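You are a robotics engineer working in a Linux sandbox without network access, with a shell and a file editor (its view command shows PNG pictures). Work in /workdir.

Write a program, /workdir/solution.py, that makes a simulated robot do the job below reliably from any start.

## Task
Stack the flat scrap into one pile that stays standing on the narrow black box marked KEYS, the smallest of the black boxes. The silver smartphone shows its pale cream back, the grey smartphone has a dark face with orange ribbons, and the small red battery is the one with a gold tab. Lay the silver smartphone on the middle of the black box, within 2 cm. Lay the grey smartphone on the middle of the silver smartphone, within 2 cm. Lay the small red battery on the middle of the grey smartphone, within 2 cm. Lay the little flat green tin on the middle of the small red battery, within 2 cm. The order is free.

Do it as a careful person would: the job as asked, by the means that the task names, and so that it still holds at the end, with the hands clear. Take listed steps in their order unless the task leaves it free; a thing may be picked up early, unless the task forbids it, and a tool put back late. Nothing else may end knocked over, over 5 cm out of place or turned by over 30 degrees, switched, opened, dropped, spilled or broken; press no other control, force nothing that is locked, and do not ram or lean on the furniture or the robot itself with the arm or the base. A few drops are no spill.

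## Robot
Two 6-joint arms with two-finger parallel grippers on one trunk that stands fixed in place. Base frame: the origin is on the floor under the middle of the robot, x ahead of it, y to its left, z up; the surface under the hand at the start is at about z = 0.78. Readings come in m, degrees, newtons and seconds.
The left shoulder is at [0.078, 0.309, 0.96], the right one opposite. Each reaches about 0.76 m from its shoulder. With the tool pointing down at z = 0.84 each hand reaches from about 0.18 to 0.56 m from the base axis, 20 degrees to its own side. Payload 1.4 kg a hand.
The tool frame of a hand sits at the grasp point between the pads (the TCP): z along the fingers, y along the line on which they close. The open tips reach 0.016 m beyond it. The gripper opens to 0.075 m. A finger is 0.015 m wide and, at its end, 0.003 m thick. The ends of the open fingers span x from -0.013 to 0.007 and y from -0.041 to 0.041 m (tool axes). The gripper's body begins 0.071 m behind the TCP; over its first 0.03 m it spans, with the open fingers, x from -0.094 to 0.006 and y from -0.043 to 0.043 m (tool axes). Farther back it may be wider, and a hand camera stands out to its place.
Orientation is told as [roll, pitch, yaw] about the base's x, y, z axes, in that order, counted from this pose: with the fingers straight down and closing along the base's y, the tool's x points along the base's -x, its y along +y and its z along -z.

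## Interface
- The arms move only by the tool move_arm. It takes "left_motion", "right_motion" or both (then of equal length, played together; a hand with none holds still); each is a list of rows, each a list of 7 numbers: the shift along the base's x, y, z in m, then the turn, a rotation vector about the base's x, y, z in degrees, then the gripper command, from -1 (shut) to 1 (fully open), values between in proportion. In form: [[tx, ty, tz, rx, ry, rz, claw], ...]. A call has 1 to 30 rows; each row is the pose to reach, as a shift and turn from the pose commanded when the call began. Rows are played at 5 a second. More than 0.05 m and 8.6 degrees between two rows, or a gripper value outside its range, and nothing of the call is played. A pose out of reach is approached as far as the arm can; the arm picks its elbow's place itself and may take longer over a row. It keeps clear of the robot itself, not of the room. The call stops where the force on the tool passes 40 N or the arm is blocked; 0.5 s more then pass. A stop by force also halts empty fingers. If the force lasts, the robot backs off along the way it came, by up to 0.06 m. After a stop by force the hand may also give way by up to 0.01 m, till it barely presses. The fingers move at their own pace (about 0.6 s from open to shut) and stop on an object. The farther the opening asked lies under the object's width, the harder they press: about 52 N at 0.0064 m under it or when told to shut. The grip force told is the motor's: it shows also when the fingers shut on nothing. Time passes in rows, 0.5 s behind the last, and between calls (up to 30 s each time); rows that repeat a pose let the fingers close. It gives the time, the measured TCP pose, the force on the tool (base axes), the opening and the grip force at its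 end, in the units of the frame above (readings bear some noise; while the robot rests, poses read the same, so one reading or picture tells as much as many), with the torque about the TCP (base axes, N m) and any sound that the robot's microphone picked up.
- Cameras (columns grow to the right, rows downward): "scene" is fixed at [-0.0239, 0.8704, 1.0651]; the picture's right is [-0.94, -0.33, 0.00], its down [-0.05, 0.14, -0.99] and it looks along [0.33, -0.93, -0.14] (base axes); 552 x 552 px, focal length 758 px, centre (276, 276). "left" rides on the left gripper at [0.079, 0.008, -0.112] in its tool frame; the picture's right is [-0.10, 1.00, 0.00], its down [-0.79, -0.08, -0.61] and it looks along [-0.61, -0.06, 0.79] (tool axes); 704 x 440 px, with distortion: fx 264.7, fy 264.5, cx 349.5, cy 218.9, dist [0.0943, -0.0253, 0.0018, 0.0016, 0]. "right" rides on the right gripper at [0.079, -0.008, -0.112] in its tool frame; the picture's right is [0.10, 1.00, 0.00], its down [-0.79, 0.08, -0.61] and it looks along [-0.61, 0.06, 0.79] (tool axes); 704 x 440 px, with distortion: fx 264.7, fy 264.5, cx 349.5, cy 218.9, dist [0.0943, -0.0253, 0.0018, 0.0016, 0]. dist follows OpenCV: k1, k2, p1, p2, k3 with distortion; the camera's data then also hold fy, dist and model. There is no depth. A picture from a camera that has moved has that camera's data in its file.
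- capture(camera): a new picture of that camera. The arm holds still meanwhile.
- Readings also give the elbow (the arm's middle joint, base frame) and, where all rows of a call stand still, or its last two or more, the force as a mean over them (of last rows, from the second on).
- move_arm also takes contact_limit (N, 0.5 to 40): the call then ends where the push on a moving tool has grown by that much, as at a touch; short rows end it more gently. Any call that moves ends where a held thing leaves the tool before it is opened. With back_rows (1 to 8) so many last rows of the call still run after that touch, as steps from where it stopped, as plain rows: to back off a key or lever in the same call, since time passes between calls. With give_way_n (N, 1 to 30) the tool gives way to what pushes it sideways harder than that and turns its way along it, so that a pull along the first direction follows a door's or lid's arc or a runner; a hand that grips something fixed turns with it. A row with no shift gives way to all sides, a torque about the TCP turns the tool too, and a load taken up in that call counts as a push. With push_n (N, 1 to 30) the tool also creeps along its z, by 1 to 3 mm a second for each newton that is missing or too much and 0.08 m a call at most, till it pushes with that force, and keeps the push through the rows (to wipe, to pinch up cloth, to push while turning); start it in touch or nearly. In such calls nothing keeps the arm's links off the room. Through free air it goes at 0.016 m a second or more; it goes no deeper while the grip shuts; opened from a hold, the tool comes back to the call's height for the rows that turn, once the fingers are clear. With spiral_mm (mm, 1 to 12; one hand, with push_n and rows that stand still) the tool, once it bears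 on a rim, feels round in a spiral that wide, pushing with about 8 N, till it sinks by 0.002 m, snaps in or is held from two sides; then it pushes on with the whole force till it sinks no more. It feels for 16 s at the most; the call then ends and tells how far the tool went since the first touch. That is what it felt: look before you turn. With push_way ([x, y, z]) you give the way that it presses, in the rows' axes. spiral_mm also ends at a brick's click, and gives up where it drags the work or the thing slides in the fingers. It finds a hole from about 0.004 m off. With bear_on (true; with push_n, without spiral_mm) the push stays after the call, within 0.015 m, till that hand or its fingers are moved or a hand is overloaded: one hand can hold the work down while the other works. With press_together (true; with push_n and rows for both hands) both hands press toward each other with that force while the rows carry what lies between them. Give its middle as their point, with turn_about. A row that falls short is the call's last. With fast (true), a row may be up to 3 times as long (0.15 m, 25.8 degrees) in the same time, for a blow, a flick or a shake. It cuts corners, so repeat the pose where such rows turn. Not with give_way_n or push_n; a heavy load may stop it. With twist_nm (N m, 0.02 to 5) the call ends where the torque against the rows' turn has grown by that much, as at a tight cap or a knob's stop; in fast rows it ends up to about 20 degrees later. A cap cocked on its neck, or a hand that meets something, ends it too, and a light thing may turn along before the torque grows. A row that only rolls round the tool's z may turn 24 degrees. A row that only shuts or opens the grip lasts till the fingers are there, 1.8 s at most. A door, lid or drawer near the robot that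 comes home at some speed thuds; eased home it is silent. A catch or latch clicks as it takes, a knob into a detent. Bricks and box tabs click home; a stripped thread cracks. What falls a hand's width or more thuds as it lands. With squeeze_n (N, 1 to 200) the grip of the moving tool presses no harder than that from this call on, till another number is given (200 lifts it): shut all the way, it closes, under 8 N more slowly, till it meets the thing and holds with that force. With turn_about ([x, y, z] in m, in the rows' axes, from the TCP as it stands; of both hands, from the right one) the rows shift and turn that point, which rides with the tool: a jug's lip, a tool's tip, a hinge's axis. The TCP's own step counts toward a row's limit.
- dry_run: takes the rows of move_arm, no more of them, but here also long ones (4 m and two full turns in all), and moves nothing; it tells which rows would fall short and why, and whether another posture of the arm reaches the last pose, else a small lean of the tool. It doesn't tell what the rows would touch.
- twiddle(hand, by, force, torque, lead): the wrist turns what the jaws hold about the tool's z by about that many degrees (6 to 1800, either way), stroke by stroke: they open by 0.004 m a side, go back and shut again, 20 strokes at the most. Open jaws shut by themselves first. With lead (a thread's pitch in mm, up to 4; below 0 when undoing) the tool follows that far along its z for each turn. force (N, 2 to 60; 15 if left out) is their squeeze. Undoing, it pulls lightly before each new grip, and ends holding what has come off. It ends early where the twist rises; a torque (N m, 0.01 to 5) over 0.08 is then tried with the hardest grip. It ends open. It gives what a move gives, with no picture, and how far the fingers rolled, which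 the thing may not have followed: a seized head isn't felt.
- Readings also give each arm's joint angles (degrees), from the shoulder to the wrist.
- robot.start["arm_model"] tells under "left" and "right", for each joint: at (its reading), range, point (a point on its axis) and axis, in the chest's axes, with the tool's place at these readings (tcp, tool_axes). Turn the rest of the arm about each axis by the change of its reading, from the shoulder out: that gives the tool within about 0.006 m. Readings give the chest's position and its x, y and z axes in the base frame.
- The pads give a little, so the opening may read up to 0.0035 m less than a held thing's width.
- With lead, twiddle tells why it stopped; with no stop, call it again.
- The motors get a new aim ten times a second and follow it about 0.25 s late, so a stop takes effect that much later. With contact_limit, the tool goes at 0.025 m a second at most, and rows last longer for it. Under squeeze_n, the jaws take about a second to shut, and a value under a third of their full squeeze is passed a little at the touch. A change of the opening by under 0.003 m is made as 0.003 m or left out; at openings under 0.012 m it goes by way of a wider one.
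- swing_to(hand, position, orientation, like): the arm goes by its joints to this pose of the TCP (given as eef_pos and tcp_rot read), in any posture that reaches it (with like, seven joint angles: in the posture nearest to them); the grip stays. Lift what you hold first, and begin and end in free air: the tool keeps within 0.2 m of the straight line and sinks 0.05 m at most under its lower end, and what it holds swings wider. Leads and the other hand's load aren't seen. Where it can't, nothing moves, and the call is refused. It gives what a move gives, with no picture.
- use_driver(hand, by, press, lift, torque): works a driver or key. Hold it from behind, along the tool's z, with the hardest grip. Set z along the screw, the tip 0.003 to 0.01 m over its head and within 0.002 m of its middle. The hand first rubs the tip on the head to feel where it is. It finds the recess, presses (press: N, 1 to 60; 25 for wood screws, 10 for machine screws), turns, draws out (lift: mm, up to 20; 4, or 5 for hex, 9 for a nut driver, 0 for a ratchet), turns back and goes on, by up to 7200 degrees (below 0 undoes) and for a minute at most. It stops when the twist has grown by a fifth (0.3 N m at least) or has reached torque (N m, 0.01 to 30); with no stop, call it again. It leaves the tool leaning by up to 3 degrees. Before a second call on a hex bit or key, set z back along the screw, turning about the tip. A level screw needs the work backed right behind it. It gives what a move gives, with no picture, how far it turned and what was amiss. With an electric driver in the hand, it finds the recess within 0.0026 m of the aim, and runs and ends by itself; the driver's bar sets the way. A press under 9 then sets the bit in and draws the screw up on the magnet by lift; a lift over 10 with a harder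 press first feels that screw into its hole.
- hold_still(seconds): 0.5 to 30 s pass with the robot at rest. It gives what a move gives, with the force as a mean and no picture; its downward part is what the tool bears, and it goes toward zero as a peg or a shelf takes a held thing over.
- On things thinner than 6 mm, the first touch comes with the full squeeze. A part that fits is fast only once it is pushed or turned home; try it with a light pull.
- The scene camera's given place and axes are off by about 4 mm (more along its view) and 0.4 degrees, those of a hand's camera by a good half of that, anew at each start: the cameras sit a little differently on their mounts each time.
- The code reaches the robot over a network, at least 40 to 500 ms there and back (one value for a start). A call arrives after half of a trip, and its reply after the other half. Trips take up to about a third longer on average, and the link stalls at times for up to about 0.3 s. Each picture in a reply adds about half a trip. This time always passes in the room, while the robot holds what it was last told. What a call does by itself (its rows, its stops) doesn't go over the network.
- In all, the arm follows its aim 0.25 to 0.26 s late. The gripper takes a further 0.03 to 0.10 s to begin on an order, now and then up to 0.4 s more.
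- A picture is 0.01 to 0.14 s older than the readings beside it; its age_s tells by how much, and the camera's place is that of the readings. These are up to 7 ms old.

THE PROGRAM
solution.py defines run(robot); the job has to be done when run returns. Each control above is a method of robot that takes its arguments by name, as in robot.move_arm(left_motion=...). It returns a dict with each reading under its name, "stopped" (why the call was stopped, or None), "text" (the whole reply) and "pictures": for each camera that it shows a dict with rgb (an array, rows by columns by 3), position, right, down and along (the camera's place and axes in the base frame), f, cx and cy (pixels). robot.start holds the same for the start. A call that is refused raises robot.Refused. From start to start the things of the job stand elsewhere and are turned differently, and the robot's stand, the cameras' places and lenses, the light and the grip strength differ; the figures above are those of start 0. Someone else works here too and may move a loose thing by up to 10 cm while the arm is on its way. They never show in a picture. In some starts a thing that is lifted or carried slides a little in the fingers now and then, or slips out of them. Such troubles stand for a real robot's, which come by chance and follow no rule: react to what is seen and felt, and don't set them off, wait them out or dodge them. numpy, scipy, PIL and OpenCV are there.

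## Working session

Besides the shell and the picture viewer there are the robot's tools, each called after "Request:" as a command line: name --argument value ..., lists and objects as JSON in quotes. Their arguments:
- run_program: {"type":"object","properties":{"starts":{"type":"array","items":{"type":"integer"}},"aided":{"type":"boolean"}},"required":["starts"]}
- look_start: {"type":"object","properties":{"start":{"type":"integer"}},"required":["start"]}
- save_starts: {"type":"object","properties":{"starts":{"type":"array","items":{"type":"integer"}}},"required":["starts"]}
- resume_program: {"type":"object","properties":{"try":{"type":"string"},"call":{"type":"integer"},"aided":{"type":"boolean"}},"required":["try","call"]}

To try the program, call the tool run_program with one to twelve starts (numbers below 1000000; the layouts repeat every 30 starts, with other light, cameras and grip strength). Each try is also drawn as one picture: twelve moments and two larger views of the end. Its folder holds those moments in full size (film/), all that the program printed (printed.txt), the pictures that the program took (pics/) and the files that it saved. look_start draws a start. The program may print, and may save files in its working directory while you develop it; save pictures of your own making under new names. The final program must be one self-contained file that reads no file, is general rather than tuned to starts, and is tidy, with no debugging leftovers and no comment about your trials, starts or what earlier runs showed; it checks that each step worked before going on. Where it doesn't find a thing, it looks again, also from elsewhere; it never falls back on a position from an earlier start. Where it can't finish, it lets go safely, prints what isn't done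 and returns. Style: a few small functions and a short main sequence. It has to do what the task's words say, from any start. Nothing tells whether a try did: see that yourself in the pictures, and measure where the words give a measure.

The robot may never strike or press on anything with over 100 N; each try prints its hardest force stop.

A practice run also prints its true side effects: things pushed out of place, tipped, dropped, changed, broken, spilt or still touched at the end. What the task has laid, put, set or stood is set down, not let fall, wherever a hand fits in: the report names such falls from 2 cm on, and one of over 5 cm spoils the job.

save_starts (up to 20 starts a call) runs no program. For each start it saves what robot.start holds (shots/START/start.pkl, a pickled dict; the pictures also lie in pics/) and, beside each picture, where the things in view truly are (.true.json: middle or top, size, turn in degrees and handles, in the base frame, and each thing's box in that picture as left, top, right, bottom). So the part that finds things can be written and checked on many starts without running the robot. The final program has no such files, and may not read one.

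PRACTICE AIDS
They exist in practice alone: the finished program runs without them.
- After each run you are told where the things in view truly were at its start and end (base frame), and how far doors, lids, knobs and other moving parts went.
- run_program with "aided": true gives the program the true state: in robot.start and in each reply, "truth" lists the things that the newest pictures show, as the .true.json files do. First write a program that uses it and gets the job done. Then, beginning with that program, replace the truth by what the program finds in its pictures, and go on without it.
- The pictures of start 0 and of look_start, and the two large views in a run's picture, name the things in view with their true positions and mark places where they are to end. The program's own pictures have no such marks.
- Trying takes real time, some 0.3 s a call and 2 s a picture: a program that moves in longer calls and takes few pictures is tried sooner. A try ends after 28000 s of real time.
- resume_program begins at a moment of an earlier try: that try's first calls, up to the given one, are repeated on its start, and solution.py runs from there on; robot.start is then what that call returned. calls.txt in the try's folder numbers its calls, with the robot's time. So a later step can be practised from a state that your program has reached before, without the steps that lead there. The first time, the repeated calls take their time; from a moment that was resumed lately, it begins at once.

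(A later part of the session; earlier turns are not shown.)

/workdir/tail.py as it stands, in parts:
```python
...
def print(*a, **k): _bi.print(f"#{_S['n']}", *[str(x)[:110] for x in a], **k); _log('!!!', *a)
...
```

Request:
run_program --starts '[450,452,454,457,458,459,460,464,466,470,473,479]'

```text
start 450: the program ran to its end; ended at 520 s after 327 calls; force stops 0; side effects: none; picture: runs/037_start450/film.png
truly, at the start (base frame, m): old smartphone middle [0.424, 0.093, 0.784], turned -90.0 degrees; spares box middle [0.29, -0.064, 0.79], turned -162.0 degrees; old smartphone middle [0.32, -0.17, 0.783], turned -90.0 degrees; small scrap battery middle [0.417, -0.003, 0.782], turned -90.0 degrees; solder wick tin middle [0.46, -0.043, 0.783], turned 133.0 degrees; phone display middle [0.32, -0.168, 0.795], turned -93.0 degrees; masking tape roll middle [0.618, 0.349, 0.928], turned 0.0 degrees; iron cord middle [0.552, -0.302, 0.786]; card reader middle [0.601, 0.318, 0.784], turned -178.0 degrees; USB cable middle [0.62, 0.232, 1.118]; USB cable plug middle [0.618, 0.228, 0.898], turned -92.0 degrees; USB cable middle [0.639, 0.238, 1.101]; SIM adapter middle [0.632, -0.277, 0.781], turned 4.0 degrees; station heat knob middle [0.649, -0.286, 0.807], turned to -120.0 degrees (shut -120.0, open 120.0); USB cable plug middle [0.639, 0.23, 0.863], turned -100.0 degrees; USB cable middle [0.662, 0.234, 1.096]
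truly, at the end (base frame, m): old smartphone middle [0.291, -0.066, 0.804], turned 18.0 degrees; spares box middle [0.289, -0.064, 0.79], turned -162.0 degrees; old smartphone middle [0.29, -0.067, 0.811], turned -162.0 degrees; small scrap battery middle [0.281, -0.068, 0.82], turned -102.0 degrees; solder wick tin middle [0.281, -0.069, 0.826], turned 79.0 degrees; soldering iron middle [0.565, -0.574, 0.811], turned 0.0 degrees; iron cord middle [0.552, -0.302, 0.786]; iron rest middle [0.565, -0.565, 0.8], turned -90.0 degrees; phone display middle [0.291, -0.068, 0.823], turned -164.0 degrees; card reader middle [0.601, 0.318, 0.784], turned -178.0 degrees; speaker board middle [0.525, -0.7, 0.781], turned -90.0 degrees; station heat knob middle [0.649, -0.286, 0.807], turned to -120.0 degrees (shut -120.0, open 120.0); SIM adapter middle [0.632, -0.277, 0.781], turned 4.0 degrees; flux syringe middle [0.628, 0.242, 0.789], turned -155.0 degrees
truly, parts that move: station heat knob turns from -120 (shut) to 120 (open) degrees: -120 at the start, -120 to -120 on the way, -120 at the end; station power switch turns from -10 (shut) to 10 (open) degrees: -10 at the start, -10 to -10 on the way, -10 at the end
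The pile stands.

start 452: the program ran to its end; ended at 434 s after 320 calls; force stops 0; side effects: none; picture: runs/037_start452/film.png
truly, at the start (base frame, m): old smartphone middle [0.469, 0.078, 0.784], turned -90.0 degrees; spares box middle [0.422, -0.051, 0.79], turned -42.0 degrees; old smartphone middle [0.42, -0.17, 0.783], turned -90.0 degrees; small scrap battery middle [0.565, 0.13, 0.782], turned -90.0 degrees; solder wick tin middle [0.509, -0.191, 0.783], turned -22.0 degrees; phone display middle [0.42, -0.168, 0.795], turned -93.0 degrees; iron cord middle [0.652, -0.302, 0.786]
truly, at the end (base frame, m): old smartphone middle [0.422, -0.051, 0.804], turned -42.0 degrees; spares box middle [0.422, -0.051, 0.79], turned -42.0 degrees; old smartphone middle [0.421, -0.051, 0.811], turned -45.0 degrees; small scrap battery middle [0.428, -0.061, 0.82], turned -149.0 degrees; solder wick tin middle [0.427, -0.062, 0.826], turned 33.0 degrees; phone display middle [0.422, -0.05, 0.823], turned -46.0 degrees; iron cord middle [0.652, -0.302, 0.786]
truly, parts that move: station heat knob turns from -120 (shut) to 120 (open) degrees: -120 at the start, -120 to -120 on the way, -120 at the end; station power switch turns from -10 (shut) to 10 (open) degrees: -10 at the start, -10 to -10 on the way, -10 at the end
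The pile stands.

start 454: the program ran to its end; ended at 463 s after 336 calls; force stops 0; side effects: none; picture: runs/037_start454/film.png
truly, at the start (base frame, m): old smartphone middle [0.489, 0.2, 0.784], turned -90.0 degrees; spares box middle [0.411, -0.059, 0.79], turned 29.0 degrees; old smartphone middle [0.42, -0.17, 0.783], turned -90.0 degrees; small scrap battery middle [0.418, 0.041, 0.782], turned -90.0 degrees; solder wick tin middle [0.496, -0.197, 0.783], turned 144.0 degrees; phone display middle [0.42, -0.168, 0.795], turned -93.0 degrees; iron cord middle [0.652, -0.302, 0.786]
truly, at the end (base frame, m): old smartphone middle [0.412, -0.06, 0.804], turned -149.0 degrees; spares box middle [0.411, -0.059, 0.79], turned 29.0 degrees; old smartphone middle [0.411, -0.06, 0.811], turned -151.0 degrees; small scrap battery middle [0.404, -0.064, 0.82], turned -90.0 degrees; solder wick tin middle [0.402, -0.065, 0.826], turned 91.0 degrees; phone display middle [0.413, -0.059, 0.823], turned -152.0 degrees; iron cord middle [0.652, -0.302, 0.786]; soldering iron middle [0.665, -0.574, 0.811], turned 0.0 degrees
truly, parts that move: station heat knob turns from -120 (shut) to 120 (open) degrees: -120 at the start, -120 to -120 on the way, -120 at the end; station power switch turns from -10 (shut) to 10 (open) degrees: -10 at the start, -10 to -10 on the way, -10 at the end
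The pile stands.

start 457: the program ran to its end; ended at 548 s after 372 calls; force stops 0; side effects: none; picture: runs/037_start457/film.png
truly, at the start (base frame, m): old smartphone middle [0.439, 0.188, 0.784], turned -90.0 degrees; spares box middle [0.409, -0.063, 0.79], turned 76.0 degrees; old smartphone middle [0.42, -0.17, 0.783], turned -90.0 degrees; small scrap battery middle [0.448, 0.052, 0.782], turned -90.0 degrees; solder wick tin middle [0.56, -0.053, 0.783], turned -11.0 degrees; phone display middle [0.42, -0.168, 0.795], turned -93.0 degrees; iron cord middle [0.652, -0.302, 0.786]
truly, at the end (base frame, m): old smartphone middle [0.409, -0.065, 0.804], turned 62.0 degrees; spares box middle [0.409, -0.064, 0.79], turned 76.0 degrees; old smartphone middle [0.41, -0.064, 0.811], turned -105.0 degrees; small scrap battery middle [0.411, -0.069, 0.82], turned -28.0 degrees; solder wick tin middle [0.414, -0.067, 0.826], turned 69.0 degrees; phone display middle [0.412, -0.06, 0.823], turned -107.0 degrees; iron cord middle [0.652, -0.302, 0.786]; soldering iron middle [0.665, -0.574, 0.811], turned 0.0 degrees
truly, parts that move: station heat knob turns from -120 (shut) to 120 (open) degrees: -120 at the start, -120 to -120 on the way, -120 at the end; station power switch turns from -10 (shut) to 10 (open) degrees: -10 at the start, -10 to -10 on the way, -10 at the end
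Setback: the tin has moved.
The pile stands.

start 458: the program ran to its end; ended at 711 s after 406 calls; force stops 0; side effects: none; picture: runs/037_start458/film.png
truly, at the start (base frame, m): old smartphone middle [0.524, 0.101, 0.784], turned -90.0 degrees; spares box middle [0.354, -0.054, 0.79], turned -140.0 degrees; old smartphone middle [0.37, -0.17, 0.783], turned -90.0 degrees; small scrap battery middle [0.505, 0.008, 0.782], turned -90.0 degrees; solder wick tin middle [0.46, -0.125, 0.783], turned 114.0 degrees; phone display middle [0.37, -0.168, 0.795], turned -93.0 degrees; iron cord middle [0.602, -0.302, 0.786]; SIM adapter middle [0.682, -0.277, 0.781], turned 4.0 degrees; masking tape roll middle [0.668, 0.349, 0.928], turned 0.0 degrees; plastic card middle [0.715, -0.244, 0.78], turned -178.0 degrees; card reader middle [0.651, 0.318, 0.784], turned -178.0 degrees; station power switch middle [0.735, -0.27, 0.813], turned to -10.0 degrees (shut -10.0, open 10.0); sticker film middle [0.728, -0.197, 0.781], turned -166.0 degrees; USB cable plug middle [0.668, 0.228, 0.898], turned -92.0 degrees; SIM adapter middle [0.746, -0.154, 0.78], turned -147.0 degrees
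truly, at the end (base frame, m): old smartphone middle [0.354, -0.057, 0.804], turned 41.0 degrees; spares box middle [0.355, -0.055, 0.79], turned -140.0 degrees; old smartphone middle [0.355, -0.057, 0.811], turned -141.0 degrees; small scrap battery middle [0.348, -0.062, 0.82], turned -79.0 degrees; solder wick tin middle [0.348, -0.063, 0.826], turned 101.0 degrees; iron cord middle [0.602, -0.302, 0.786]; soldering iron middle [0.615, -0.574, 0.811], turned 0.0 degrees; masking tape roll middle [0.668, 0.349, 0.928], turned 0.0 degrees; phone display middle [0.358, -0.057, 0.823], turned -142.0 degrees; iron rest middle [0.615, -0.565, 0.8], turned -90.0 degrees; card reader middle [0.651, 0.318, 0.784], turned -178.0 degrees; USB cable plug middle [0.668, 0.228, 0.898], turned -92.0 degrees
truly, parts that move: station power switch turns from -10 (shut) to 10 (open) degrees: -10 at the start, -10 to -10 on the way, -10 at the end; station heat knob turns from -120 (shut) to 120 (open) degrees: -120 at the start, -120 to -120 on the way, -120 at the end
Setback: the left hand has lost its hold.
The pile stands.

start 459: the program ran to its end; ended at 415 s after 314 calls; force stops 0; side effects: none; picture: runs/037_start459/film.png
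truly, at the start (base frame, m): old smartphone middle [0.48, 0.217, 0.784], turned -90.0 degrees; spares box middle [0.37, 0.028, 0.79], turned 61.0 degrees; old smartphone middle [0.37, -0.12, 0.783], turned -90.0 degrees; small scrap battery middle [0.495, 0.123, 0.782], turned -90.0 degrees; solder wick tin middle [0.465, -0.106, 0.783], turned -16.0 degrees; phone display middle [0.37, -0.118, 0.795], turned -93.0 degrees; masking tape roll middle [0.668, 0.399, 0.928], turned 0.0 degrees; iron cord middle [0.602, -0.252, 0.786]; card reader middle [0.651, 0.368, 0.784], turned -178.0 degrees
truly, at the end (base frame, m): old smartphone middle [0.369, 0.029, 0.804], turned -117.0 degrees; spares box middle [0.37, 0.028, 0.79], turned 61.0 degrees; old smartphone middle [0.371, 0.032, 0.811], turned -118.0 degrees; small scrap battery middle [0.365, 0.026, 0.82], turned -57.0 degrees; solder wick tin middle [0.365, 0.025, 0.826], turned -56.0 degrees; soldering iron middle [0.615, -0.524, 0.811], turned 0.0 degrees; iron rest middle [0.615, -0.515, 0.8], turned -90.0 degrees; iron cord middle [0.602, -0.252, 0.786]; speaker board middle [0.575, -0.65, 0.781], turned -90.0 degrees; phone display middle [0.371, 0.034, 0.823], turned -121.0 degrees
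truly, parts that move: station heat knob turns from -120 (shut) to 120 (open) degrees: -120 at the start, -120 to -120 on the way, -120 at the end; station power switch turns from -10 (shut) to 10 (open) degrees: -10 at the start, -10 to -10 on the way, -10 at the end
The pile stands.

start 460: the program ran to its end; ended at 521 s after 316 calls; force stops 0; side effects: none; picture: runs/037_start460/film.png
truly, at the start (base frame, m): old smartphone middle [0.413, 0.103, 0.784], turned -90.0 degrees; spares box middle [0.341, -0.065, 0.79], turned 83.0 degrees; old smartphone middle [0.37, -0.17, 0.783], turned -90.0 degrees; small scrap battery middle [0.362, 0.068, 0.782], turned -90.0 degrees; solder wick tin middle [0.495, -0.129, 0.783], turned -170.0 degrees; phone display middle [0.37, -0.168, 0.795], turned -93.0 degrees; iron cord middle [0.602, -0.302, 0.786]; masking tape roll middle [0.668, 0.349, 0.928], turned 0.0 degrees; card reader middle [0.651, 0.318, 0.784], turned -178.0 degrees; earphone bud middle [0.646, 0.222, 1.078], turned -91.0 degrees; USB cable plug middle [0.668, 0.228, 0.898], turned -92.0 degrees
truly, at the end (base frame, m): old smartphone middle [0.341, -0.071, 0.804], turned -99.0 degrees; spares box middle [0.341, -0.068, 0.79], turned 83.0 degrees; old smartphone middle [0.342, -0.068, 0.811], turned -100.0 degrees; small scrap battery middle [0.336, -0.074, 0.82], turned 142.0 degrees; solder wick tin middle [0.339, -0.074, 0.826], turned -40.0 degrees; iron cord middle [0.602, -0.302, 0.786]; phone display middle [0.341, -0.066, 0.823], turned -101.0 degrees; soldering iron middle [0.615, -0.574, 0.811], turned 0.0 degrees; masking tape roll middle [0.668, 0.349, 0.928], turned 0.0 degrees; iron rest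 middle [0.615, -0.565, 0.8], turned -90.0 degrees; earphone bud middle [0.646, 0.222, 1.078], turned -91.0 degrees; card reader middle [0.651, 0.318, 0.784], turned -178.0 degrees; USB cable plug middle [0.668, 0.228, 0.898], turned -92.0 degrees
truly, parts that move: station heat knob turns from -120 (shut) to 120 (open) degrees: -120 at the start, -120 to -120 on the way, -120 at the end; station power switch turns from -10 (shut) to 10 (open) degrees: -10 at the start, -10 to -10 on the way, -10 at the end
The pile stands.

start 464: the program ran to its end; ended at 472 s after 318 calls; force stops 0; side effects: none; picture: runs/037_start464/film.png
truly, at the start (base frame, m): old smartphone middle [0.434, 0.23, 0.784], turned -90.0 degrees; spares box middle [0.282, -0.038, 0.79], turned -66.0 degrees; old smartphone middle [0.32, -0.17, 0.783], turned -90.0 degrees; small scrap battery middle [0.473, 0.016, 0.782], turned -90.0 degrees; solder wick tin middle [0.399, -0.254, 0.783], turned -27.0 degrees; phone display middle [0.32, -0.168, 0.795], turned -93.0 degrees; masking tape roll middle [0.618, 0.349, 0.928], turned 0.0 degrees; iron cord middle [0.552, -0.302, 0.786]; charging socket middle [0.555, 0.045, 0.781], turned -80.0 degrees; card reader middle [0.601, 0.318, 0.784], turned -178.0 degrees; USB cable middle [0.62, 0.232, 1.118]; USB cable plug middle [0.618, 0.228, 0.898], turned -92.0 degrees; USB cable middle [0.639, 0.238, 1.101]; SIM adapter middle [0.632, -0.277, 0.781], turned 4.0 degrees; station heat knob middle [0.649, -0.286, 0.807], turned to -120.0 degrees (shut -120.0, open 120.0); USB cable plug middle [0.639, 0.23, 0.863], turned -100.0 degrees
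truly, at the end (base frame, m): old smartphone middle [0.283, -0.039, 0.804], turned -66.0 degrees; spares box middle [0.282, -0.038, 0.79], turned -65.0 degrees; old smartphone middle [0.282, -0.039, 0.811], turned -68.0 degrees; small scrap battery middle [0.282, -0.048, 0.82], turned 173.0 degrees; solder wick tin middle [0.281, -0.048, 0.826], turned -8.0 degrees; soldering iron middle [0.565, -0.574, 0.811], turned 0.0 degrees; iron cord middle [0.552, -0.302, 0.786]; iron rest middle [0.565, -0.565, 0.8], turned -90.0 degrees; card reader middle [0.601, 0.318, 0.784], turned -178.0 degrees; speaker board middle [0.525, -0.7, 0.781], turned -90.0 degrees; phone display middle [0.281, -0.038, 0.823], turned -69.0 degrees; station heat knob middle [0.649, -0.286, 0.807], turned to -120.0 degrees (shut -120.0, open 120.0); SIM adapter middle [0.632, -0.277, 0.781], turned 4.0 degrees; flux syringe middle [0.628, 0.242, 0.789], turned -155.0 degrees
truly, parts that move: station heat knob turns from -120 (shut) to 120 (open) degrees: -120 at the start, -120 to -120 on the way, -120 at the end; station power switch turns from -10 (shut) to 10 (open) degrees: -10 at the start, -10 to -10 on the way, -10 at the end
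The pile stands.

start 466: the program ran to its end; ended at 564 s after 339 calls; force stops 0; side effects: none; picture: runs/037_start466/film.png
truly, at the start (base frame, m): old smartphone middle [0.425, 0.202, 0.784], turned -90.0 degrees; spares box middle [0.38, 0.014, 0.79], turned 39.0 degrees; old smartphone middle [0.37, -0.12, 0.783], turned -90.0 degrees; small scrap battery middle [0.46, 0.049, 0.782], turned -90.0 degrees; solder wick tin middle [0.539, 0.02, 0.783], turned -17.0 degrees; phone display middle [0.37, -0.118, 0.795], turned -93.0 degrees; earphone bud middle [0.646, 0.272, 1.078], turned -91.0 degrees; USB cable plug middle [0.668, 0.278, 0.898], turned -92.0 degrees; iron cord middle [0.602, -0.252, 0.786]; USB cable plug middle [0.689, 0.28, 0.863], turned -100.0 degrees; USB cable middle [0.67, 0.282, 1.118]; flux syringe middle [0.678, 0.292, 0.789], turned -155.0 degrees; earphone end middle [0.657, 0.276, 1.161], turned 74.0 degrees; masking tape roll middle [0.668, 0.399, 0.928], turned 0.0 degrees; USB cable middle [0.689, 0.288, 1.101]; USB cable plug middle [0.71, 0.268, 0.859], turned -90.0 degrees
truly, at the end (base frame, m): old smartphone middle [0.38, 0.014, 0.804], turned 40.0 degrees; spares box middle [0.38, 0.013, 0.79], turned 39.0 degrees; old smartphone middle [0.384, 0.016, 0.811], turned -143.0 degrees; small scrap battery middle [0.378, 0.015, 0.82], turned -80.0 degrees; solder wick tin middle [0.381, 0.012, 0.826], turned 26.0 degrees; soldering iron middle [0.615, -0.524, 0.811], turned 0.0 degrees; masking tape roll middle [0.668, 0.399, 0.928], turned 0.0 degrees; iron rest middle [0.615, -0.515, 0.8], turned -90.0 degrees; earphone bud middle [0.646, 0.272, 1.078], turned -91.0 degrees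; iron cord middle [0.602, -0.252, 0.786]; card reader middle [0.651, 0.368, 0.784], turned -178.0 degrees; USB cable plug middle [0.668, 0.278, 0.898], turned -92.0 degrees; USB cable middle [0.67, 0.282, 1.118]
truly, parts that move: station heat knob turns from -120 (shut) to 120 (open) degrees: -120 at the start, -120 to -120 on the way, -120 at the end; station power switch turns from -10 (shut) to 10 (open) degrees: -10 at the start, -10 to -10 on the way, -10 at the end
The pile stands.

start 470: the program ran to its end; ended at 620 s after 440 calls; force stops 0; side effects: none; picture: runs/037_start470/film.png
truly, at the start (base frame, m): old smartphone middle [0.376, 0.078, 0.784], turned -90.0 degrees; spares box middle [0.417, -0.128, 0.79], turned -89.0 degrees; old smartphone middle [0.32, -0.22, 0.783], turned -90.0 degrees; small scrap battery middle [0.455, -0.068, 0.782], turned -90.0 degrees; solder wick tin middle [0.46, -0.284, 0.783], turned 101.0 degrees; phone display middle [0.32, -0.218, 0.795], turned -93.0 degrees; iron cord middle [0.552, -0.352, 0.786]; charging socket middle [0.555, -0.005, 0.781], turned -80.0 degrees; SIM adapter middle [0.632, -0.327, 0.781], turned 4.0 degrees; USB cable plug middle [0.618, 0.178, 0.898], turned -92.0 degrees; station heat knob middle [0.649, -0.336, 0.807], turned to -120.0 degrees (shut -120.0, open 120.0); USB cable middle [0.62, 0.182, 1.118]; plastic card middle [0.665, -0.294, 0.78], turned -178.0 degrees; USB cable middle [0.639, 0.188, 1.101]; station power switch middle [0.685, -0.32, 0.813], turned to -10.0 degrees (shut -10.0, open 10.0); sticker film middle [0.678, -0.247, 0.781], turned -166.0 degrees
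truly, at the end (base frame, m): old smartphone middle [0.417, -0.128, 0.804], turned -59.0 degrees; spares box middle [0.418, -0.127, 0.79], turned -89.0 degrees; old smartphone middle [0.415, -0.129, 0.811], turned 119.0 degrees; small scrap battery middle [0.412, -0.119, 0.82], turned -1.0 degrees; solder wick tin middle [0.411, -0.12, 0.826], turned 180.0 degrees; iron cord middle [0.552, -0.352, 0.786]; phone display middle [0.416, -0.13, 0.823], turned 117.0 degrees; soldering iron middle [0.565, -0.624, 0.811], turned 0.0 degrees; iron rest middle [0.565, -0.615, 0.8], turned -90.0 degrees; card reader middle [0.601, 0.268, 0.784], turned -178.0 degrees; station heat knob middle [0.649, -0.336, 0.807], turned to -120.0 degrees (shut -120.0, open 120.0); SIM adapter middle [0.632, -0.327, 0.781], turned 4.0 degrees; USB cable plug middle [0.618, 0.178, 0.898], turned -92.0 degrees; USB cable middle [0.639, 0.188, 1.101]; USB cable plug middle [0.639, 0.18, 0.863], turned -100.0 degrees
truly, parts that move: station heat knob turns from -120 (shut) to 120 (open) degrees: -120 at the start, -120 to -120 on the way, -120 at the end; station power switch turns from -10 (shut) to 10 (open) degrees: -10 at the start, -10 to -10 on the way, -10 at the end
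Setback: the right hand has lost its hold.
Setback: the right hand has lost its hold.
The pile stands.

start 473: the program ran to its end; ended at 496 s after 379 calls; force stops 0; side effects: none; picture: runs/037_start473/film.png
truly, at the start (base frame, m): old smartphone middle [0.431, 0.231, 0.784], turned -90.0 degrees; spares box middle [0.323, -0.029, 0.79], turned 58.0 degrees; old smartphone middle [0.37, -0.12, 0.783], turned -90.0 degrees; small scrap battery middle [0.498, 0.106, 0.782], turned -90.0 degrees; solder wick tin middle [0.392, -0.005, 0.783], turned 119.0 degrees; phone display middle [0.37, -0.118, 0.795], turned -93.0 degrees; masking tape roll middle [0.668, 0.399, 0.928], turned 0.0 degrees; iron cord middle [0.602, -0.252, 0.786]
truly, at the end (base frame, m): old smartphone middle [0.324, -0.028, 0.804], turned 44.0 degrees; spares box middle [0.323, -0.029, 0.79], turned 58.0 degrees; old smartphone middle [0.325, -0.026, 0.811], turned -122.0 degrees; small scrap battery middle [0.318, -0.027, 0.82], turned -61.0 degrees; solder wick tin middle [0.316, -0.028, 0.826], turned 118.0 degrees; soldering iron middle [0.615, -0.524, 0.811], turned 0.0 degrees; masking tape roll middle [0.668, 0.399, 0.928], turned 0.0 degrees; iron rest middle [0.615, -0.515, 0.8], turned -90.0 degrees; iron cord middle [0.602, -0.252, 0.786]; speaker board middle [0.575, -0.65, 0.781], turned -90.0 degrees; phone display middle [0.322, -0.02, 0.823], turned -125.0 degrees
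truly, parts that move: station heat knob turns from -120 (shut) to 120 (open) degrees: -120 at the start, -120 to -120 on the way, -120 at the end; station power switch turns from -10 (shut) to 10 (open) degrees: -10 at the start, -10 to -10 on the way, -10 at the end
The pile stands.

start 479: the program ran to its end; ended at 564 s after 345 calls; force stops 0; side effects: none; picture: runs/037_start479/film.png
truly, at the start (base frame, m): old smartphone middle [0.388, 0.182, 0.784], turned -90.0 degrees; spares box middle [0.369, -0.049, 0.79], turned 161.0 degrees; old smartphone middle [0.37, -0.17, 0.783], turned -90.0 degrees; small scrap battery middle [0.399, 0.049, 0.782], turned -90.0 degrees; solder wick tin middle [0.485, -0.146, 0.783], turned 67.0 degrees; phone display middle [0.37, -0.168, 0.795], turned -93.0 degrees; USB cable plug middle [0.668, 0.228, 0.898], turned -92.0 degrees; iron cord middle [0.602, -0.302, 0.786]; USB cable plug middle [0.689, 0.23, 0.863], turned -100.0 degrees; USB cable middle [0.67, 0.232, 1.118]; flux syringe middle [0.678, 0.242, 0.789], turned -155.0 degrees; USB cable middle [0.689, 0.238, 1.101]; USB cable plug middle [0.71, 0.218, 0.859], turned -90.0 degrees; USB cable middle [0.712, 0.234, 1.096]; masking tape roll middle [0.668, 0.349, 0.928], turned 0.0 degrees; card reader middle [0.651, 0.318, 0.784], turned -178.0 degrees
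truly, at the end (base frame, m): old smartphone middle [0.368, -0.049, 0.804], turned -153.0 degrees; spares box middle [0.369, -0.049, 0.79], turned 162.0 degrees; old smartphone middle [0.372, -0.049, 0.811], turned 160.0 degrees; small scrap battery middle [0.365, -0.043, 0.82], turned -137.0 degrees; solder wick tin middle [0.366, -0.043, 0.826], turned -137.0 degrees; iron cord middle [0.602, -0.302, 0.786]; phone display middle [0.374, -0.051, 0.823], turned 159.0 degrees; iron rest middle [0.615, -0.565, 0.8], turned -90.0 degrees; card reader middle [0.651, 0.318, 0.784], turned -178.0 degrees
The pile stands.
```

```bash
cd /workdir && cat > /tmp/off.py <<'E'
import numpy as np
R={421:[(.462,-.022),(.465,-.022),(.464,-.024),(.469,-.033),(.468,-.036)],
423:[(.26,-.187),(.26,-.185),(.26,-.185),(.26,-.178),(.259,-.177)],
425:[(.497,-.108),(.497,-.106),(.496,-.105),(.5,-.113),(.498,-.115)],
426:[(.405,-.077),(.408,-.077),(.407,-.077),(.4,-.075),(.398,-.078)],
431:[(.331,-.028),(.332,-.028),(.331,-.027),(.334,-.037),(.335,-.036)],
432:[(.449,-.151),(.45,-.152),(.448,-.153),(.456,-.154),(.455,-.156)],
433:[(.398,.012),(.401,.009),(.401,.01),(.395,.01),(.394,.01)],
439:[(.32,.021),(.321,.02),(.32,.02),(.312,.018),(.313,.021)],
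442:[(.354,-.055),(.357,-.055),(.357,-.056),(.349,-.061),(.348,-.061)],
445:[(.413,-.026),(.413,-.026),(.411,-.028),(.415,-.034),(.415,-.033)],
446:[(.314,-.062),(.315,-.061),(.314,-.068),(.314,-.072),(.313,-.07)],
447:[(.312,-.158),(.312,-.156),(.31,-.159),(.315,-.152),(.314,-.151)],
450:[(.289,-.064),(.291,-.066),(.29,-.067),(.281,-.068),(.281,-.069)],
452:[(.422,-.051),(.422,-.051),(.421,-.051),(.428,-.061),(.427,-.062)],
454:[(.411,-.059),(.412,-.06),(.411,-.06),(.404,-.064),(.402,-.065)],
457:[(.409,-.064),(.409,-.065),(.41,-.064),(.411,-.069),(.414,-.067)],
458:[(.355,-.055),(.354,-.057),(.355,-.057),(.348,-.062),(.348,-.063)],
459:[(.37,.028),(.369,.029),(.371,.032),(.365,.026),(.365,.025)],
460:[(.341,-.068),(.341,-.071),(.342,-.068),(.336,-.074),(.339,-.074)],
464:[(.282,-.038),(.283,-.039),(.282,-.039),(.282,-.048),(.281,-.048)],
466:[(.38,.013),(.38,.014),(.384,.016),(.378,.015),(.381,.012)],
470:[(.418,-.127),(.417,-.128),(.415,-.129),(.412,-.119),(.411,-.12)],
473:[(.323,-.029),(.324,-.028),(.325,-.026),(.318,-.027),(.316,-.028)],
479:[(.369,-.049),(.368,-.049),(.372,-.049),(.365,-.043),(.366,-.043)]}
D=np.array([np.linalg.norm(np.diff(v,axis=0),axis=1)*1e3 for v in R.values()])
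print(len(D),'max',D.max(0).round(1),'mean',D.mean(0).round(1))
E
python /tmp/off.py; ls runs/037_start470/pics | grep png | tr '\n' ' '; echo; ls runs/037_start458/pics | grep png | tr '\n' ' '; diff main.py solution.py && diff solution.py runs/037_start479/solution.py && echo same
```

```text
24 max [ 4.2  7.1 12.2  4.2] mean [1.8 2.1 8.2 2. ]
000_left.png 000_right.png 000_scene.png 007_right.png 010_right.png 014_right.png 021_left.png 024_left.png 028_left.png 036_right.png 042_right.png 048_right.png 060_right.png 086_right.png 089_right.png 093_right.png 099_left.png 102_left.png 106_left.png 113_right.png 119_right.png 123_right.png 134_right.png 144_right.png 159_right.png 162_right.png 165_right.png 171_left.png 174_left.png 178_left.png 186_right.png 191_right.png 197_right.png 212_right.png 222_right.png 227_right.png 232_right.png 236_right.png 259_right.png 263_right.png 266_right.png 269_right.png 280_right.png 287_right.png 293_right.png 297_right.png 302_right.png 325_right.png 330_right.png 335_right.png 340_right.png 351_right.png 359_right.png 363_right.png 367_right.png 372_right.png 396_right.png 399_right.png 402_right.png 404_right.png 416_right.png 425_right.png 429_right.png 436_right.png 438_right.png 460_right.png 465_right.png 468_right.png 471_right.png 476_left.png 479_left.png 482_left.png 
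000_left.png 000_right.png 000_scene.png 003_right.png 007_right.png 011_right.png 018_left.png 022_left.png 026_left.png 033_left.png 039_left.png 043_left.png 057_left.png 070_left.png 091_right.png 094_right.png 098_right.png 105_left.png 108_left.png 112_left.png 118_left.png 123_left.png 127_left.png 138_left.png 148_left.png 154_left.png 161_left.png 167_left.png 191_left.png 199_right.png 204_right.png 208_right.png 219_right.png 228_right.png 232_right.png 237_right.png 240_right.png 264_right.png 271_left.png 276_left.png 282_left.png 293_left.png 303_left.png 307_left.png 314_left.png 320_left.png 351_left.png 358_right.png 361_right.png 366_right.png 378_right.png 386_right.png 390_right.png 398_right.png 401_right.png 427_right.png 431_right.png 434_right.png 437_right.png 443_left.png 446_left.png 449_left.png same
```

View /workdir/runs/037_start470/film.png

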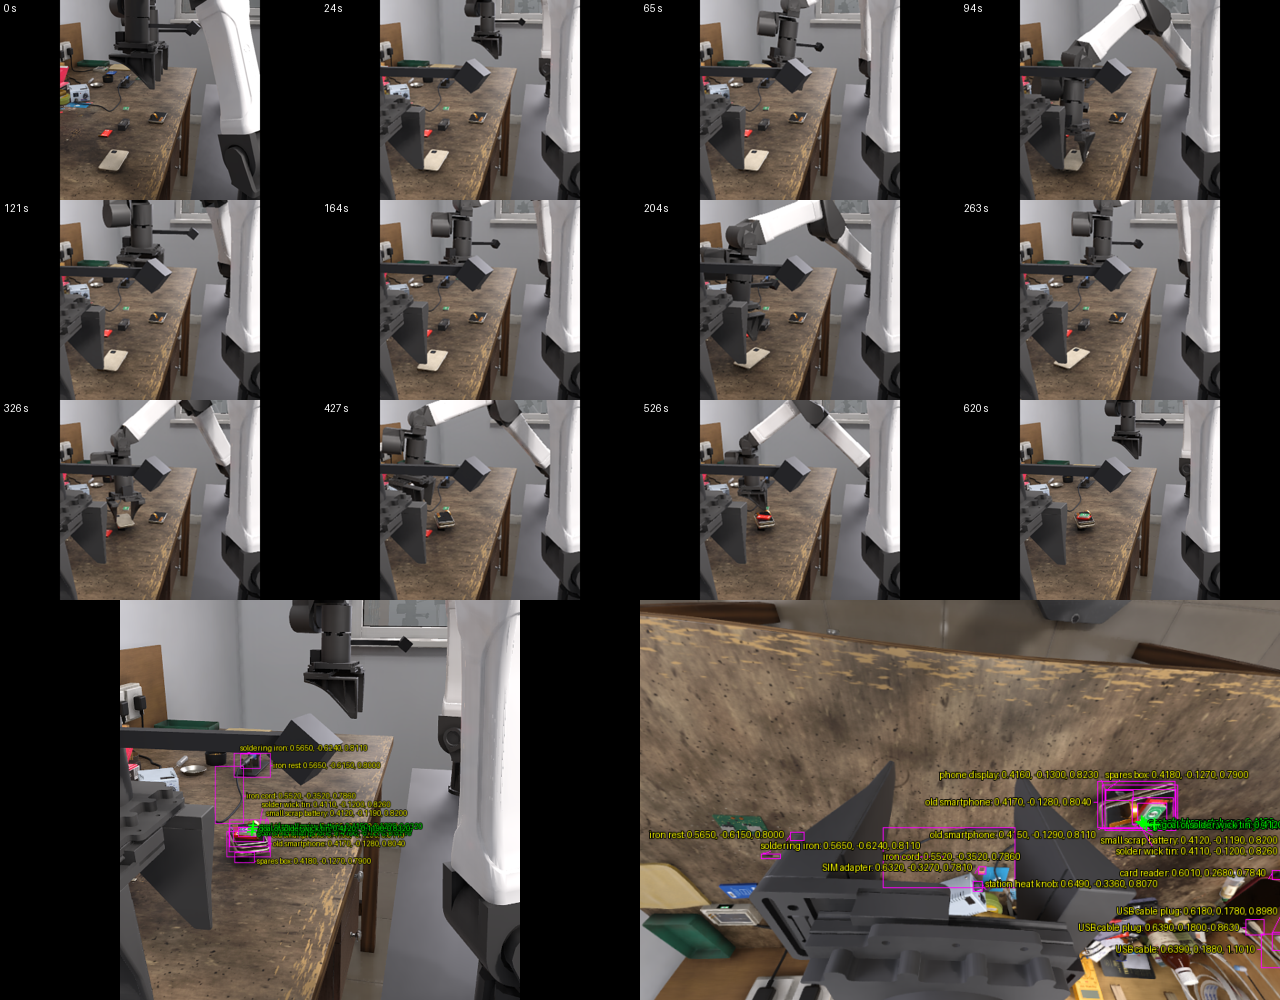

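View /workdir/runs/037_start458/film.png

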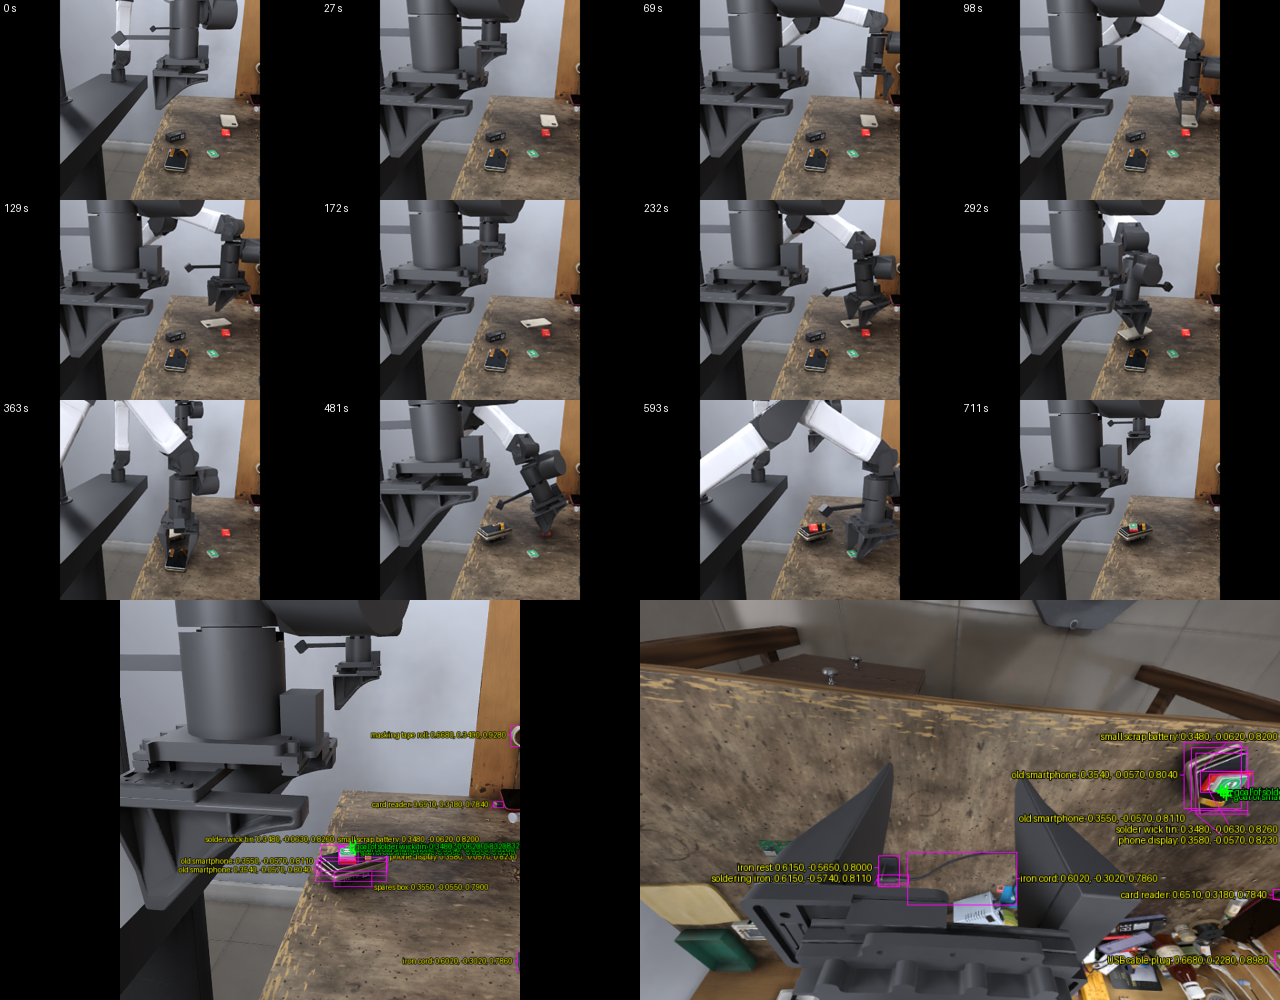

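Request:
run_program --starts '[495,497,498,501,504,508]'

```text
start 495: the program ran to its end; ended at 418 s after 312 calls; force stops 0; side effects: none; picture: runs/038_start495/film.png
truly, at the start (base frame, m): old smartphone middle [0.344, 0.231, 0.784], turned -90.0 degrees; spares box middle [0.354, -0.022, 0.79], turned 46.0 degrees; old smartphone middle [0.32, -0.12, 0.783], turned -90.0 degrees; small scrap battery middle [0.356, 0.083, 0.782], turned -90.0 degrees; solder wick tin middle [0.436, -0.124, 0.783], turned 71.0 degrees; phone display middle [0.32, -0.118, 0.795], turned -93.0 degrees; iron cord middle [0.552, -0.252, 0.786]; charging socket middle [0.545, 0.276, 0.781], turned -40.0 degrees; USB cable plug middle [0.618, 0.278, 0.898], turned -92.0 degrees; USB cable plug middle [0.639, 0.28, 0.863], turned -100.0 degrees; USB cable middle [0.62, 0.282, 1.118]; SIM adapter middle [0.632, -0.227, 0.781], turned 4.0 degrees; station heat knob middle [0.649, -0.236, 0.807], turned to -120.0 degrees (shut -120.0, open 120.0); flux syringe middle [0.628, 0.292, 0.789], turned -155.0 degrees; USB cable middle [0.639, 0.288, 1.101]; USB cable plug middle [0.66, 0.268, 0.859], turned -90.0 degrees
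truly, at the end (base frame, m): old smartphone middle [0.354, -0.025, 0.804], turned -164.0 degrees; spares box middle [0.354, -0.023, 0.79], turned 46.0 degrees; old smartphone middle [0.354, -0.024, 0.811], turned -136.0 degrees; small scrap battery middle [0.348, -0.029, 0.82], turned -73.0 degrees; solder wick tin middle [0.347, -0.03, 0.826], turned 106.0 degrees; masking tape roll middle [0.618, 0.399, 0.928], turned 0.0 degrees; soldering iron middle [0.565, -0.524, 0.811], turned 0.0 degrees; earphone bud middle [0.596, 0.272, 1.078], turned -91.0 degrees; iron rest middle [0.565, -0.515, 0.8], turned -90.0 degrees; USB cable plug middle [0.618, 0.278, 0.898], turned -92.0 degrees; iron cord middle [0.552, -0.252, 0.786]; card reader middle [0.601, 0.368, 0.784], turned -178.0 degrees; USB cable middle [0.62, 0.282, 1.118]; earphone end middle [0.607, 0.276, 1.161], turned 74.0 degrees; USB cable middle [0.639, 0.288, 1.101]; USB cable plug middle [0.639, 0.28, 0.863], turned -100.0 degrees
truly, parts that move: station heat knob turns from -120 (shut) to 120 (open) degrees: -120 at the start, -120 to -120 on the way, -120 at the end; station power switch turns from -10 (shut) to 10 (open) degrees: -10 at the start, -10 to -10 on the way, -10 at the end
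The pile stands.

start 497: the program ran to its end; ended at 766 s after 503 calls; force stops 0; side effects: none; picture: runs/038_start497/film.png
truly, at the start (base frame, m): old smartphone middle [0.496, 0.203, 0.784], turned -90.0 degrees; spares box middle [0.369, -0.07, 0.79], turned -34.0 degrees; old smartphone middle [0.42, -0.17, 0.783], turned -90.0 degrees; small scrap battery middle [0.434, 0.036, 0.782], turned -90.0 degrees; solder wick tin middle [0.539, -0.073, 0.783], turned 27.0 degrees; phone display middle [0.42, -0.168, 0.795], turned -93.0 degrees; iron cord middle [0.652, -0.302, 0.786]
truly, at the end (base frame, m): old smartphone middle [0.368, -0.07, 0.804], turned 160.0 degrees; spares box middle [0.37, -0.071, 0.79], turned -34.0 degrees; old smartphone middle [0.367, -0.071, 0.811], turned 144.0 degrees; small scrap battery middle [0.363, -0.063, 0.82], turned -155.0 degrees; solder wick tin middle [0.361, -0.064, 0.826], turned -46.0 degrees; phone display middle [0.368, -0.068, 0.823], turned 141.0 degrees; iron cord middle [0.652, -0.302, 0.786]
truly, parts that move: station heat knob turns from -120 (shut) to 120 (open) degrees: -120 at the start, -120 to -120 on the way, -120 at the end; station power switch turns from -10 (shut) to 10 (open) degrees: -10 at the start, -10 to -10 on the way, -10 at the end
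Setback: the left hand has lost its hold.
Setback: the left hand has lost its hold.
Setback: the silver phone has moved.
The pile stands.

start 498: the program ran to its end; ended at 487 s after 353 calls; force stops 0; side effects: none; picture: runs/038_start498/film.png
truly, at the start (base frame, m): old smartphone middle [0.526, 0.177, 0.784], turned -90.0 degrees; spares box middle [0.408, -0.08, 0.79], turned 166.0 degrees; old smartphone middle [0.37, -0.17, 0.783], turned -90.0 degrees; small scrap battery middle [0.533, 0.089, 0.782], turned -90.0 degrees; solder wick tin middle [0.52, -0.191, 0.783], turned -127.0 degrees; phone display middle [0.37, -0.168, 0.795], turned -93.0 degrees; iron cord middle [0.602, -0.302, 0.786]; SIM adapter middle [0.682, -0.277, 0.781], turned 4.0 degrees; station heat knob middle [0.699, -0.286, 0.807], turned to -120.0 degrees (shut -120.0, open 120.0); charging socket middle [0.605, 0.045, 0.781], turned -80.0 degrees; masking tape roll middle [0.668, 0.349, 0.928], turned 0.0 degrees; charging socket middle [0.716, -0.175, 0.781], turned -150.0 degrees; plastic card middle [0.715, -0.244, 0.78], turned -178.0 degrees; station power switch middle [0.735, -0.27, 0.813], turned to -10.0 degrees (shut -10.0, open 10.0); sticker film middle [0.728, -0.197, 0.781], turned -166.0 degrees; SIM adapter middle [0.746, -0.154, 0.78], turned -147.0 degrees
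truly, at the end (base frame, m): old smartphone middle [0.41, -0.082, 0.804], turned -14.0 degrees; spares box middle [0.408, -0.08, 0.79], turned 166.0 degrees; old smartphone middle [0.409, -0.082, 0.811], turned 166.0 degrees; small scrap battery middle [0.401, -0.079, 0.82], turned -134.0 degrees; solder wick tin middle [0.401, -0.081, 0.826], turned -134.0 degrees; phone display middle [0.411, -0.083, 0.823], turned 163.0 degrees; iron cord middle [0.602, -0.302, 0.786]; soldering iron middle [0.615, -0.574, 0.811], turned 0.0 degrees; iron rest middle [0.615, -0.565, 0.8], turned -90.0 degrees; card reader middle [0.651, 0.318, 0.784], turned -178.0 degrees; USB cable plug middle [0.668, 0.228, 0.898], turned -92.0 degrees
truly, parts that move: station heat knob turns from -120 (shut) to 120 (open) degrees: -120 at the start, -120 to -120 on the way, -120 at the end; station power switch turns from -10 (shut) to 10 (open) degrees: -10 at the start, -10 to -10 on the way, -10 at the end
Setback: the silver phone has moved.
The pile stands.

start 501: the program ran to its end; ended at 447 s after 304 calls; force stops 0; side effects: none; picture: runs/038_start501/film.png
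truly, at the start (base frame, m): old smartphone middle [0.346, 0.168, 0.784], turned -90.0 degrees; spares box middle [0.386, -0.055, 0.79], turned 44.0 degrees; old smartphone middle [0.32, -0.17, 0.783], turned -90.0 degrees; small scrap battery middle [0.318, 0.034, 0.782], turned -90.0 degrees; solder wick tin middle [0.471, -0.24, 0.783], turned -28.0 degrees; phone display middle [0.32, -0.168, 0.795], turned -93.0 degrees; iron cord middle [0.552, -0.302, 0.786]; charging socket middle [0.555, 0.045, 0.781], turned -80.0 degrees; USB cable plug middle [0.618, 0.228, 0.898], turned -92.0 degrees; USB cable middle [0.62, 0.232, 1.118]; SIM adapter middle [0.632, -0.277, 0.781], turned 4.0 degrees; USB cable middle [0.639, 0.238, 1.101]; USB cable plug middle [0.639, 0.23, 0.863], turned -100.0 degrees; plastic card middle [0.665, -0.244, 0.78], turned -178.0 degrees; sticker film middle [0.678, -0.197, 0.781], turned -166.0 degrees; USB cable middle [0.662, 0.234, 1.096]
truly, at the end (base frame, m): old smartphone middle [0.384, -0.055, 0.804], turned 44.0 degrees; spares box middle [0.386, -0.055, 0.79], turned 44.0 degrees; old smartphone middle [0.383, -0.056, 0.811], turned -137.0 degrees; small scrap battery middle [0.378, -0.061, 0.82], turned -76.0 degrees; solder wick tin middle [0.378, -0.06, 0.826], turned -75.0 degrees; iron cord middle [0.552, -0.302, 0.786]; soldering iron middle [0.565, -0.574, 0.811], turned 0.0 degrees; iron rest middle [0.565, -0.565, 0.8], turned -90.0 degrees; card reader middle [0.601, 0.318, 0.784], turned -178.0 degrees; phone display middle [0.385, -0.054, 0.823], turned -139.0 degrees; USB cable plug middle [0.639, 0.23, 0.863], turned -100.0 degrees; speaker board middle [0.525, -0.7, 0.781], turned -90.0 degrees;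 flux syringe middle [0.628, 0.242, 0.789], turned -155.0 degrees; station heat knob middle [0.649, -0.286, 0.807], turned to -120.0 degrees (shut -120.0, open 120.0); SIM adapter middle [0.632, -0.277, 0.781], turned 4.0 degrees; USB cable middle [0.662, 0.234, 1.096]
truly, parts that move: station heat knob turns from -120 (shut) to 120 (open) degrees: -120 at the start, -120 to -120 on the way, -120 at the end; station power switch turns from -10 (shut) to 10 (open) degrees: -10 at the start, -10 to -10 on the way, -10 at the end
The pile stands.

start 504: the program ran to its end; ended at 445 s after 317 calls; force stops 0; side effects: none; picture: runs/038_start504/film.png
truly, at the start (base frame, m): old smartphone middle [0.382, 0.125, 0.784], turned -90.0 degrees; spares box middle [0.283, -0.069, 0.79], turned -141.0 degrees; old smartphone middle [0.32, -0.17, 0.783], turned -90.0 degrees; small scrap battery middle [0.456, 0.128, 0.782], turned -90.0 degrees; solder wick tin middle [0.425, -0.14, 0.783], turned 28.0 degrees; phone display middle [0.32, -0.168, 0.795], turned -93.0 degrees; iron cord middle [0.552, -0.302, 0.786]; charging socket middle [0.545, 0.226, 0.781], turned -40.0 degrees; charging socket middle [0.555, 0.045, 0.781], turned -80.0 degrees; USB cable plug middle [0.618, 0.228, 0.898], turned -92.0 degrees; SIM adapter middle [0.632, -0.277, 0.781], turned 4.0 degrees; station heat knob middle [0.649, -0.286, 0.807], turned to -120.0 degrees (shut -120.0, open 120.0); USB cable plug middle [0.639, 0.23, 0.863], turned -100.0 degrees; USB cable middle [0.62, 0.232, 1.118]; plastic card middle [0.665, -0.244, 0.78], turned -178.0 degrees; flux syringe middle [0.628, 0.242, 0.789], turned -155.0 degrees
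truly, at the end (base frame, m): old smartphone middle [0.28, -0.066, 0.804], turned -140.0 degrees; spares box middle [0.283, -0.07, 0.79], turned -141.0 degrees; old smartphone middle [0.283, -0.064, 0.811], turned -141.0 degrees; small scrap battery middle [0.277, -0.069, 0.82], turned -79.0 degrees; solder wick tin middle [0.277, -0.068, 0.826], turned 100.0 degrees; iron cord middle [0.552, -0.302, 0.786]; soldering iron middle [0.565, -0.574, 0.811], turned 0.0 degrees; iron rest middle [0.565, -0.565, 0.8], turned -90.0 degrees; card reader middle [0.601, 0.318, 0.784], turned -178.0 degrees; phone display middle [0.284, -0.063, 0.823], turned -143.0 degrees; speaker board middle [0.525, -0.7, 0.781], turned -90.0 degrees; USB cable plug middle [0.639, 0.23, 0.863], turned -100.0 degrees; station heat knob middle [0.649, -0.286, 0.807], turned to -120.0 degrees (shut -120.0, open 120.0); flux syringe middle [0.628, 0.242, 0.789], turned -155.0 degrees; SIM adapter middle [0.632, -0.277, 0.781], turned 4.0 degrees; USB cable middle [0.662, 0.234, 1.096]
truly, parts that move: station heat knob turns from -120 (shut) to 120 (open) degrees: -120 at the start, -120 to -120 on the way, -120 at the end; station power switch turns from -10 (shut) to 10 (open) degrees: -10 at the start, -10 to -10 on the way, -10 at the end
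The pile stands.

start 508: the program ran to its end; ended at 485 s after 317 calls; force stops 0; side effects: none; picture: runs/038_start508/film.png
truly, at the start (base frame, m): old smartphone middle [0.511, 0.197, 0.784], turned -90.0 degrees; spares box middle [0.422, -0.018, 0.79], turned -143.0 degrees; old smartphone middle [0.42, -0.17, 0.783], turned -90.0 degrees; small scrap battery middle [0.442, 0.103, 0.782], turned -90.0 degrees; solder wick tin middle [0.482, -0.21, 0.783], turned 54.0 degrees; phone display middle [0.42, -0.168, 0.795], turned -93.0 degrees; iron cord middle [0.652, -0.302, 0.786]; SIM adapter middle [0.732, -0.277, 0.781], turned 4.0 degrees; station heat knob middle [0.749, -0.286, 0.807], turned to -120.0 degrees (shut -120.0, open 120.0)
truly, at the end (base frame, m): old smartphone middle [0.422, -0.018, 0.804], turned -142.0 degrees; spares box middle [0.422, -0.018, 0.79], turned -143.0 degrees; old smartphone middle [0.42, -0.019, 0.811], turned -144.0 degrees; small scrap battery middle [0.415, -0.025, 0.82], turned -81.0 degrees; solder wick tin middle [0.416, -0.025, 0.826], turned 99.0 degrees; iron cord middle [0.652, -0.302, 0.786]; soldering iron middle [0.665, -0.574, 0.811], turned 0.0 degrees
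truly, parts that move: station heat knob turns from -120 (shut) to 120 (open) degrees: -120 at the start, -120 to -120 on the way, -120 at the end; station power switch turns from -10 (shut) to 10 (open) degrees: -10 at the start, -10 to -10 on the way, -10 at the end
The pile stands.
```

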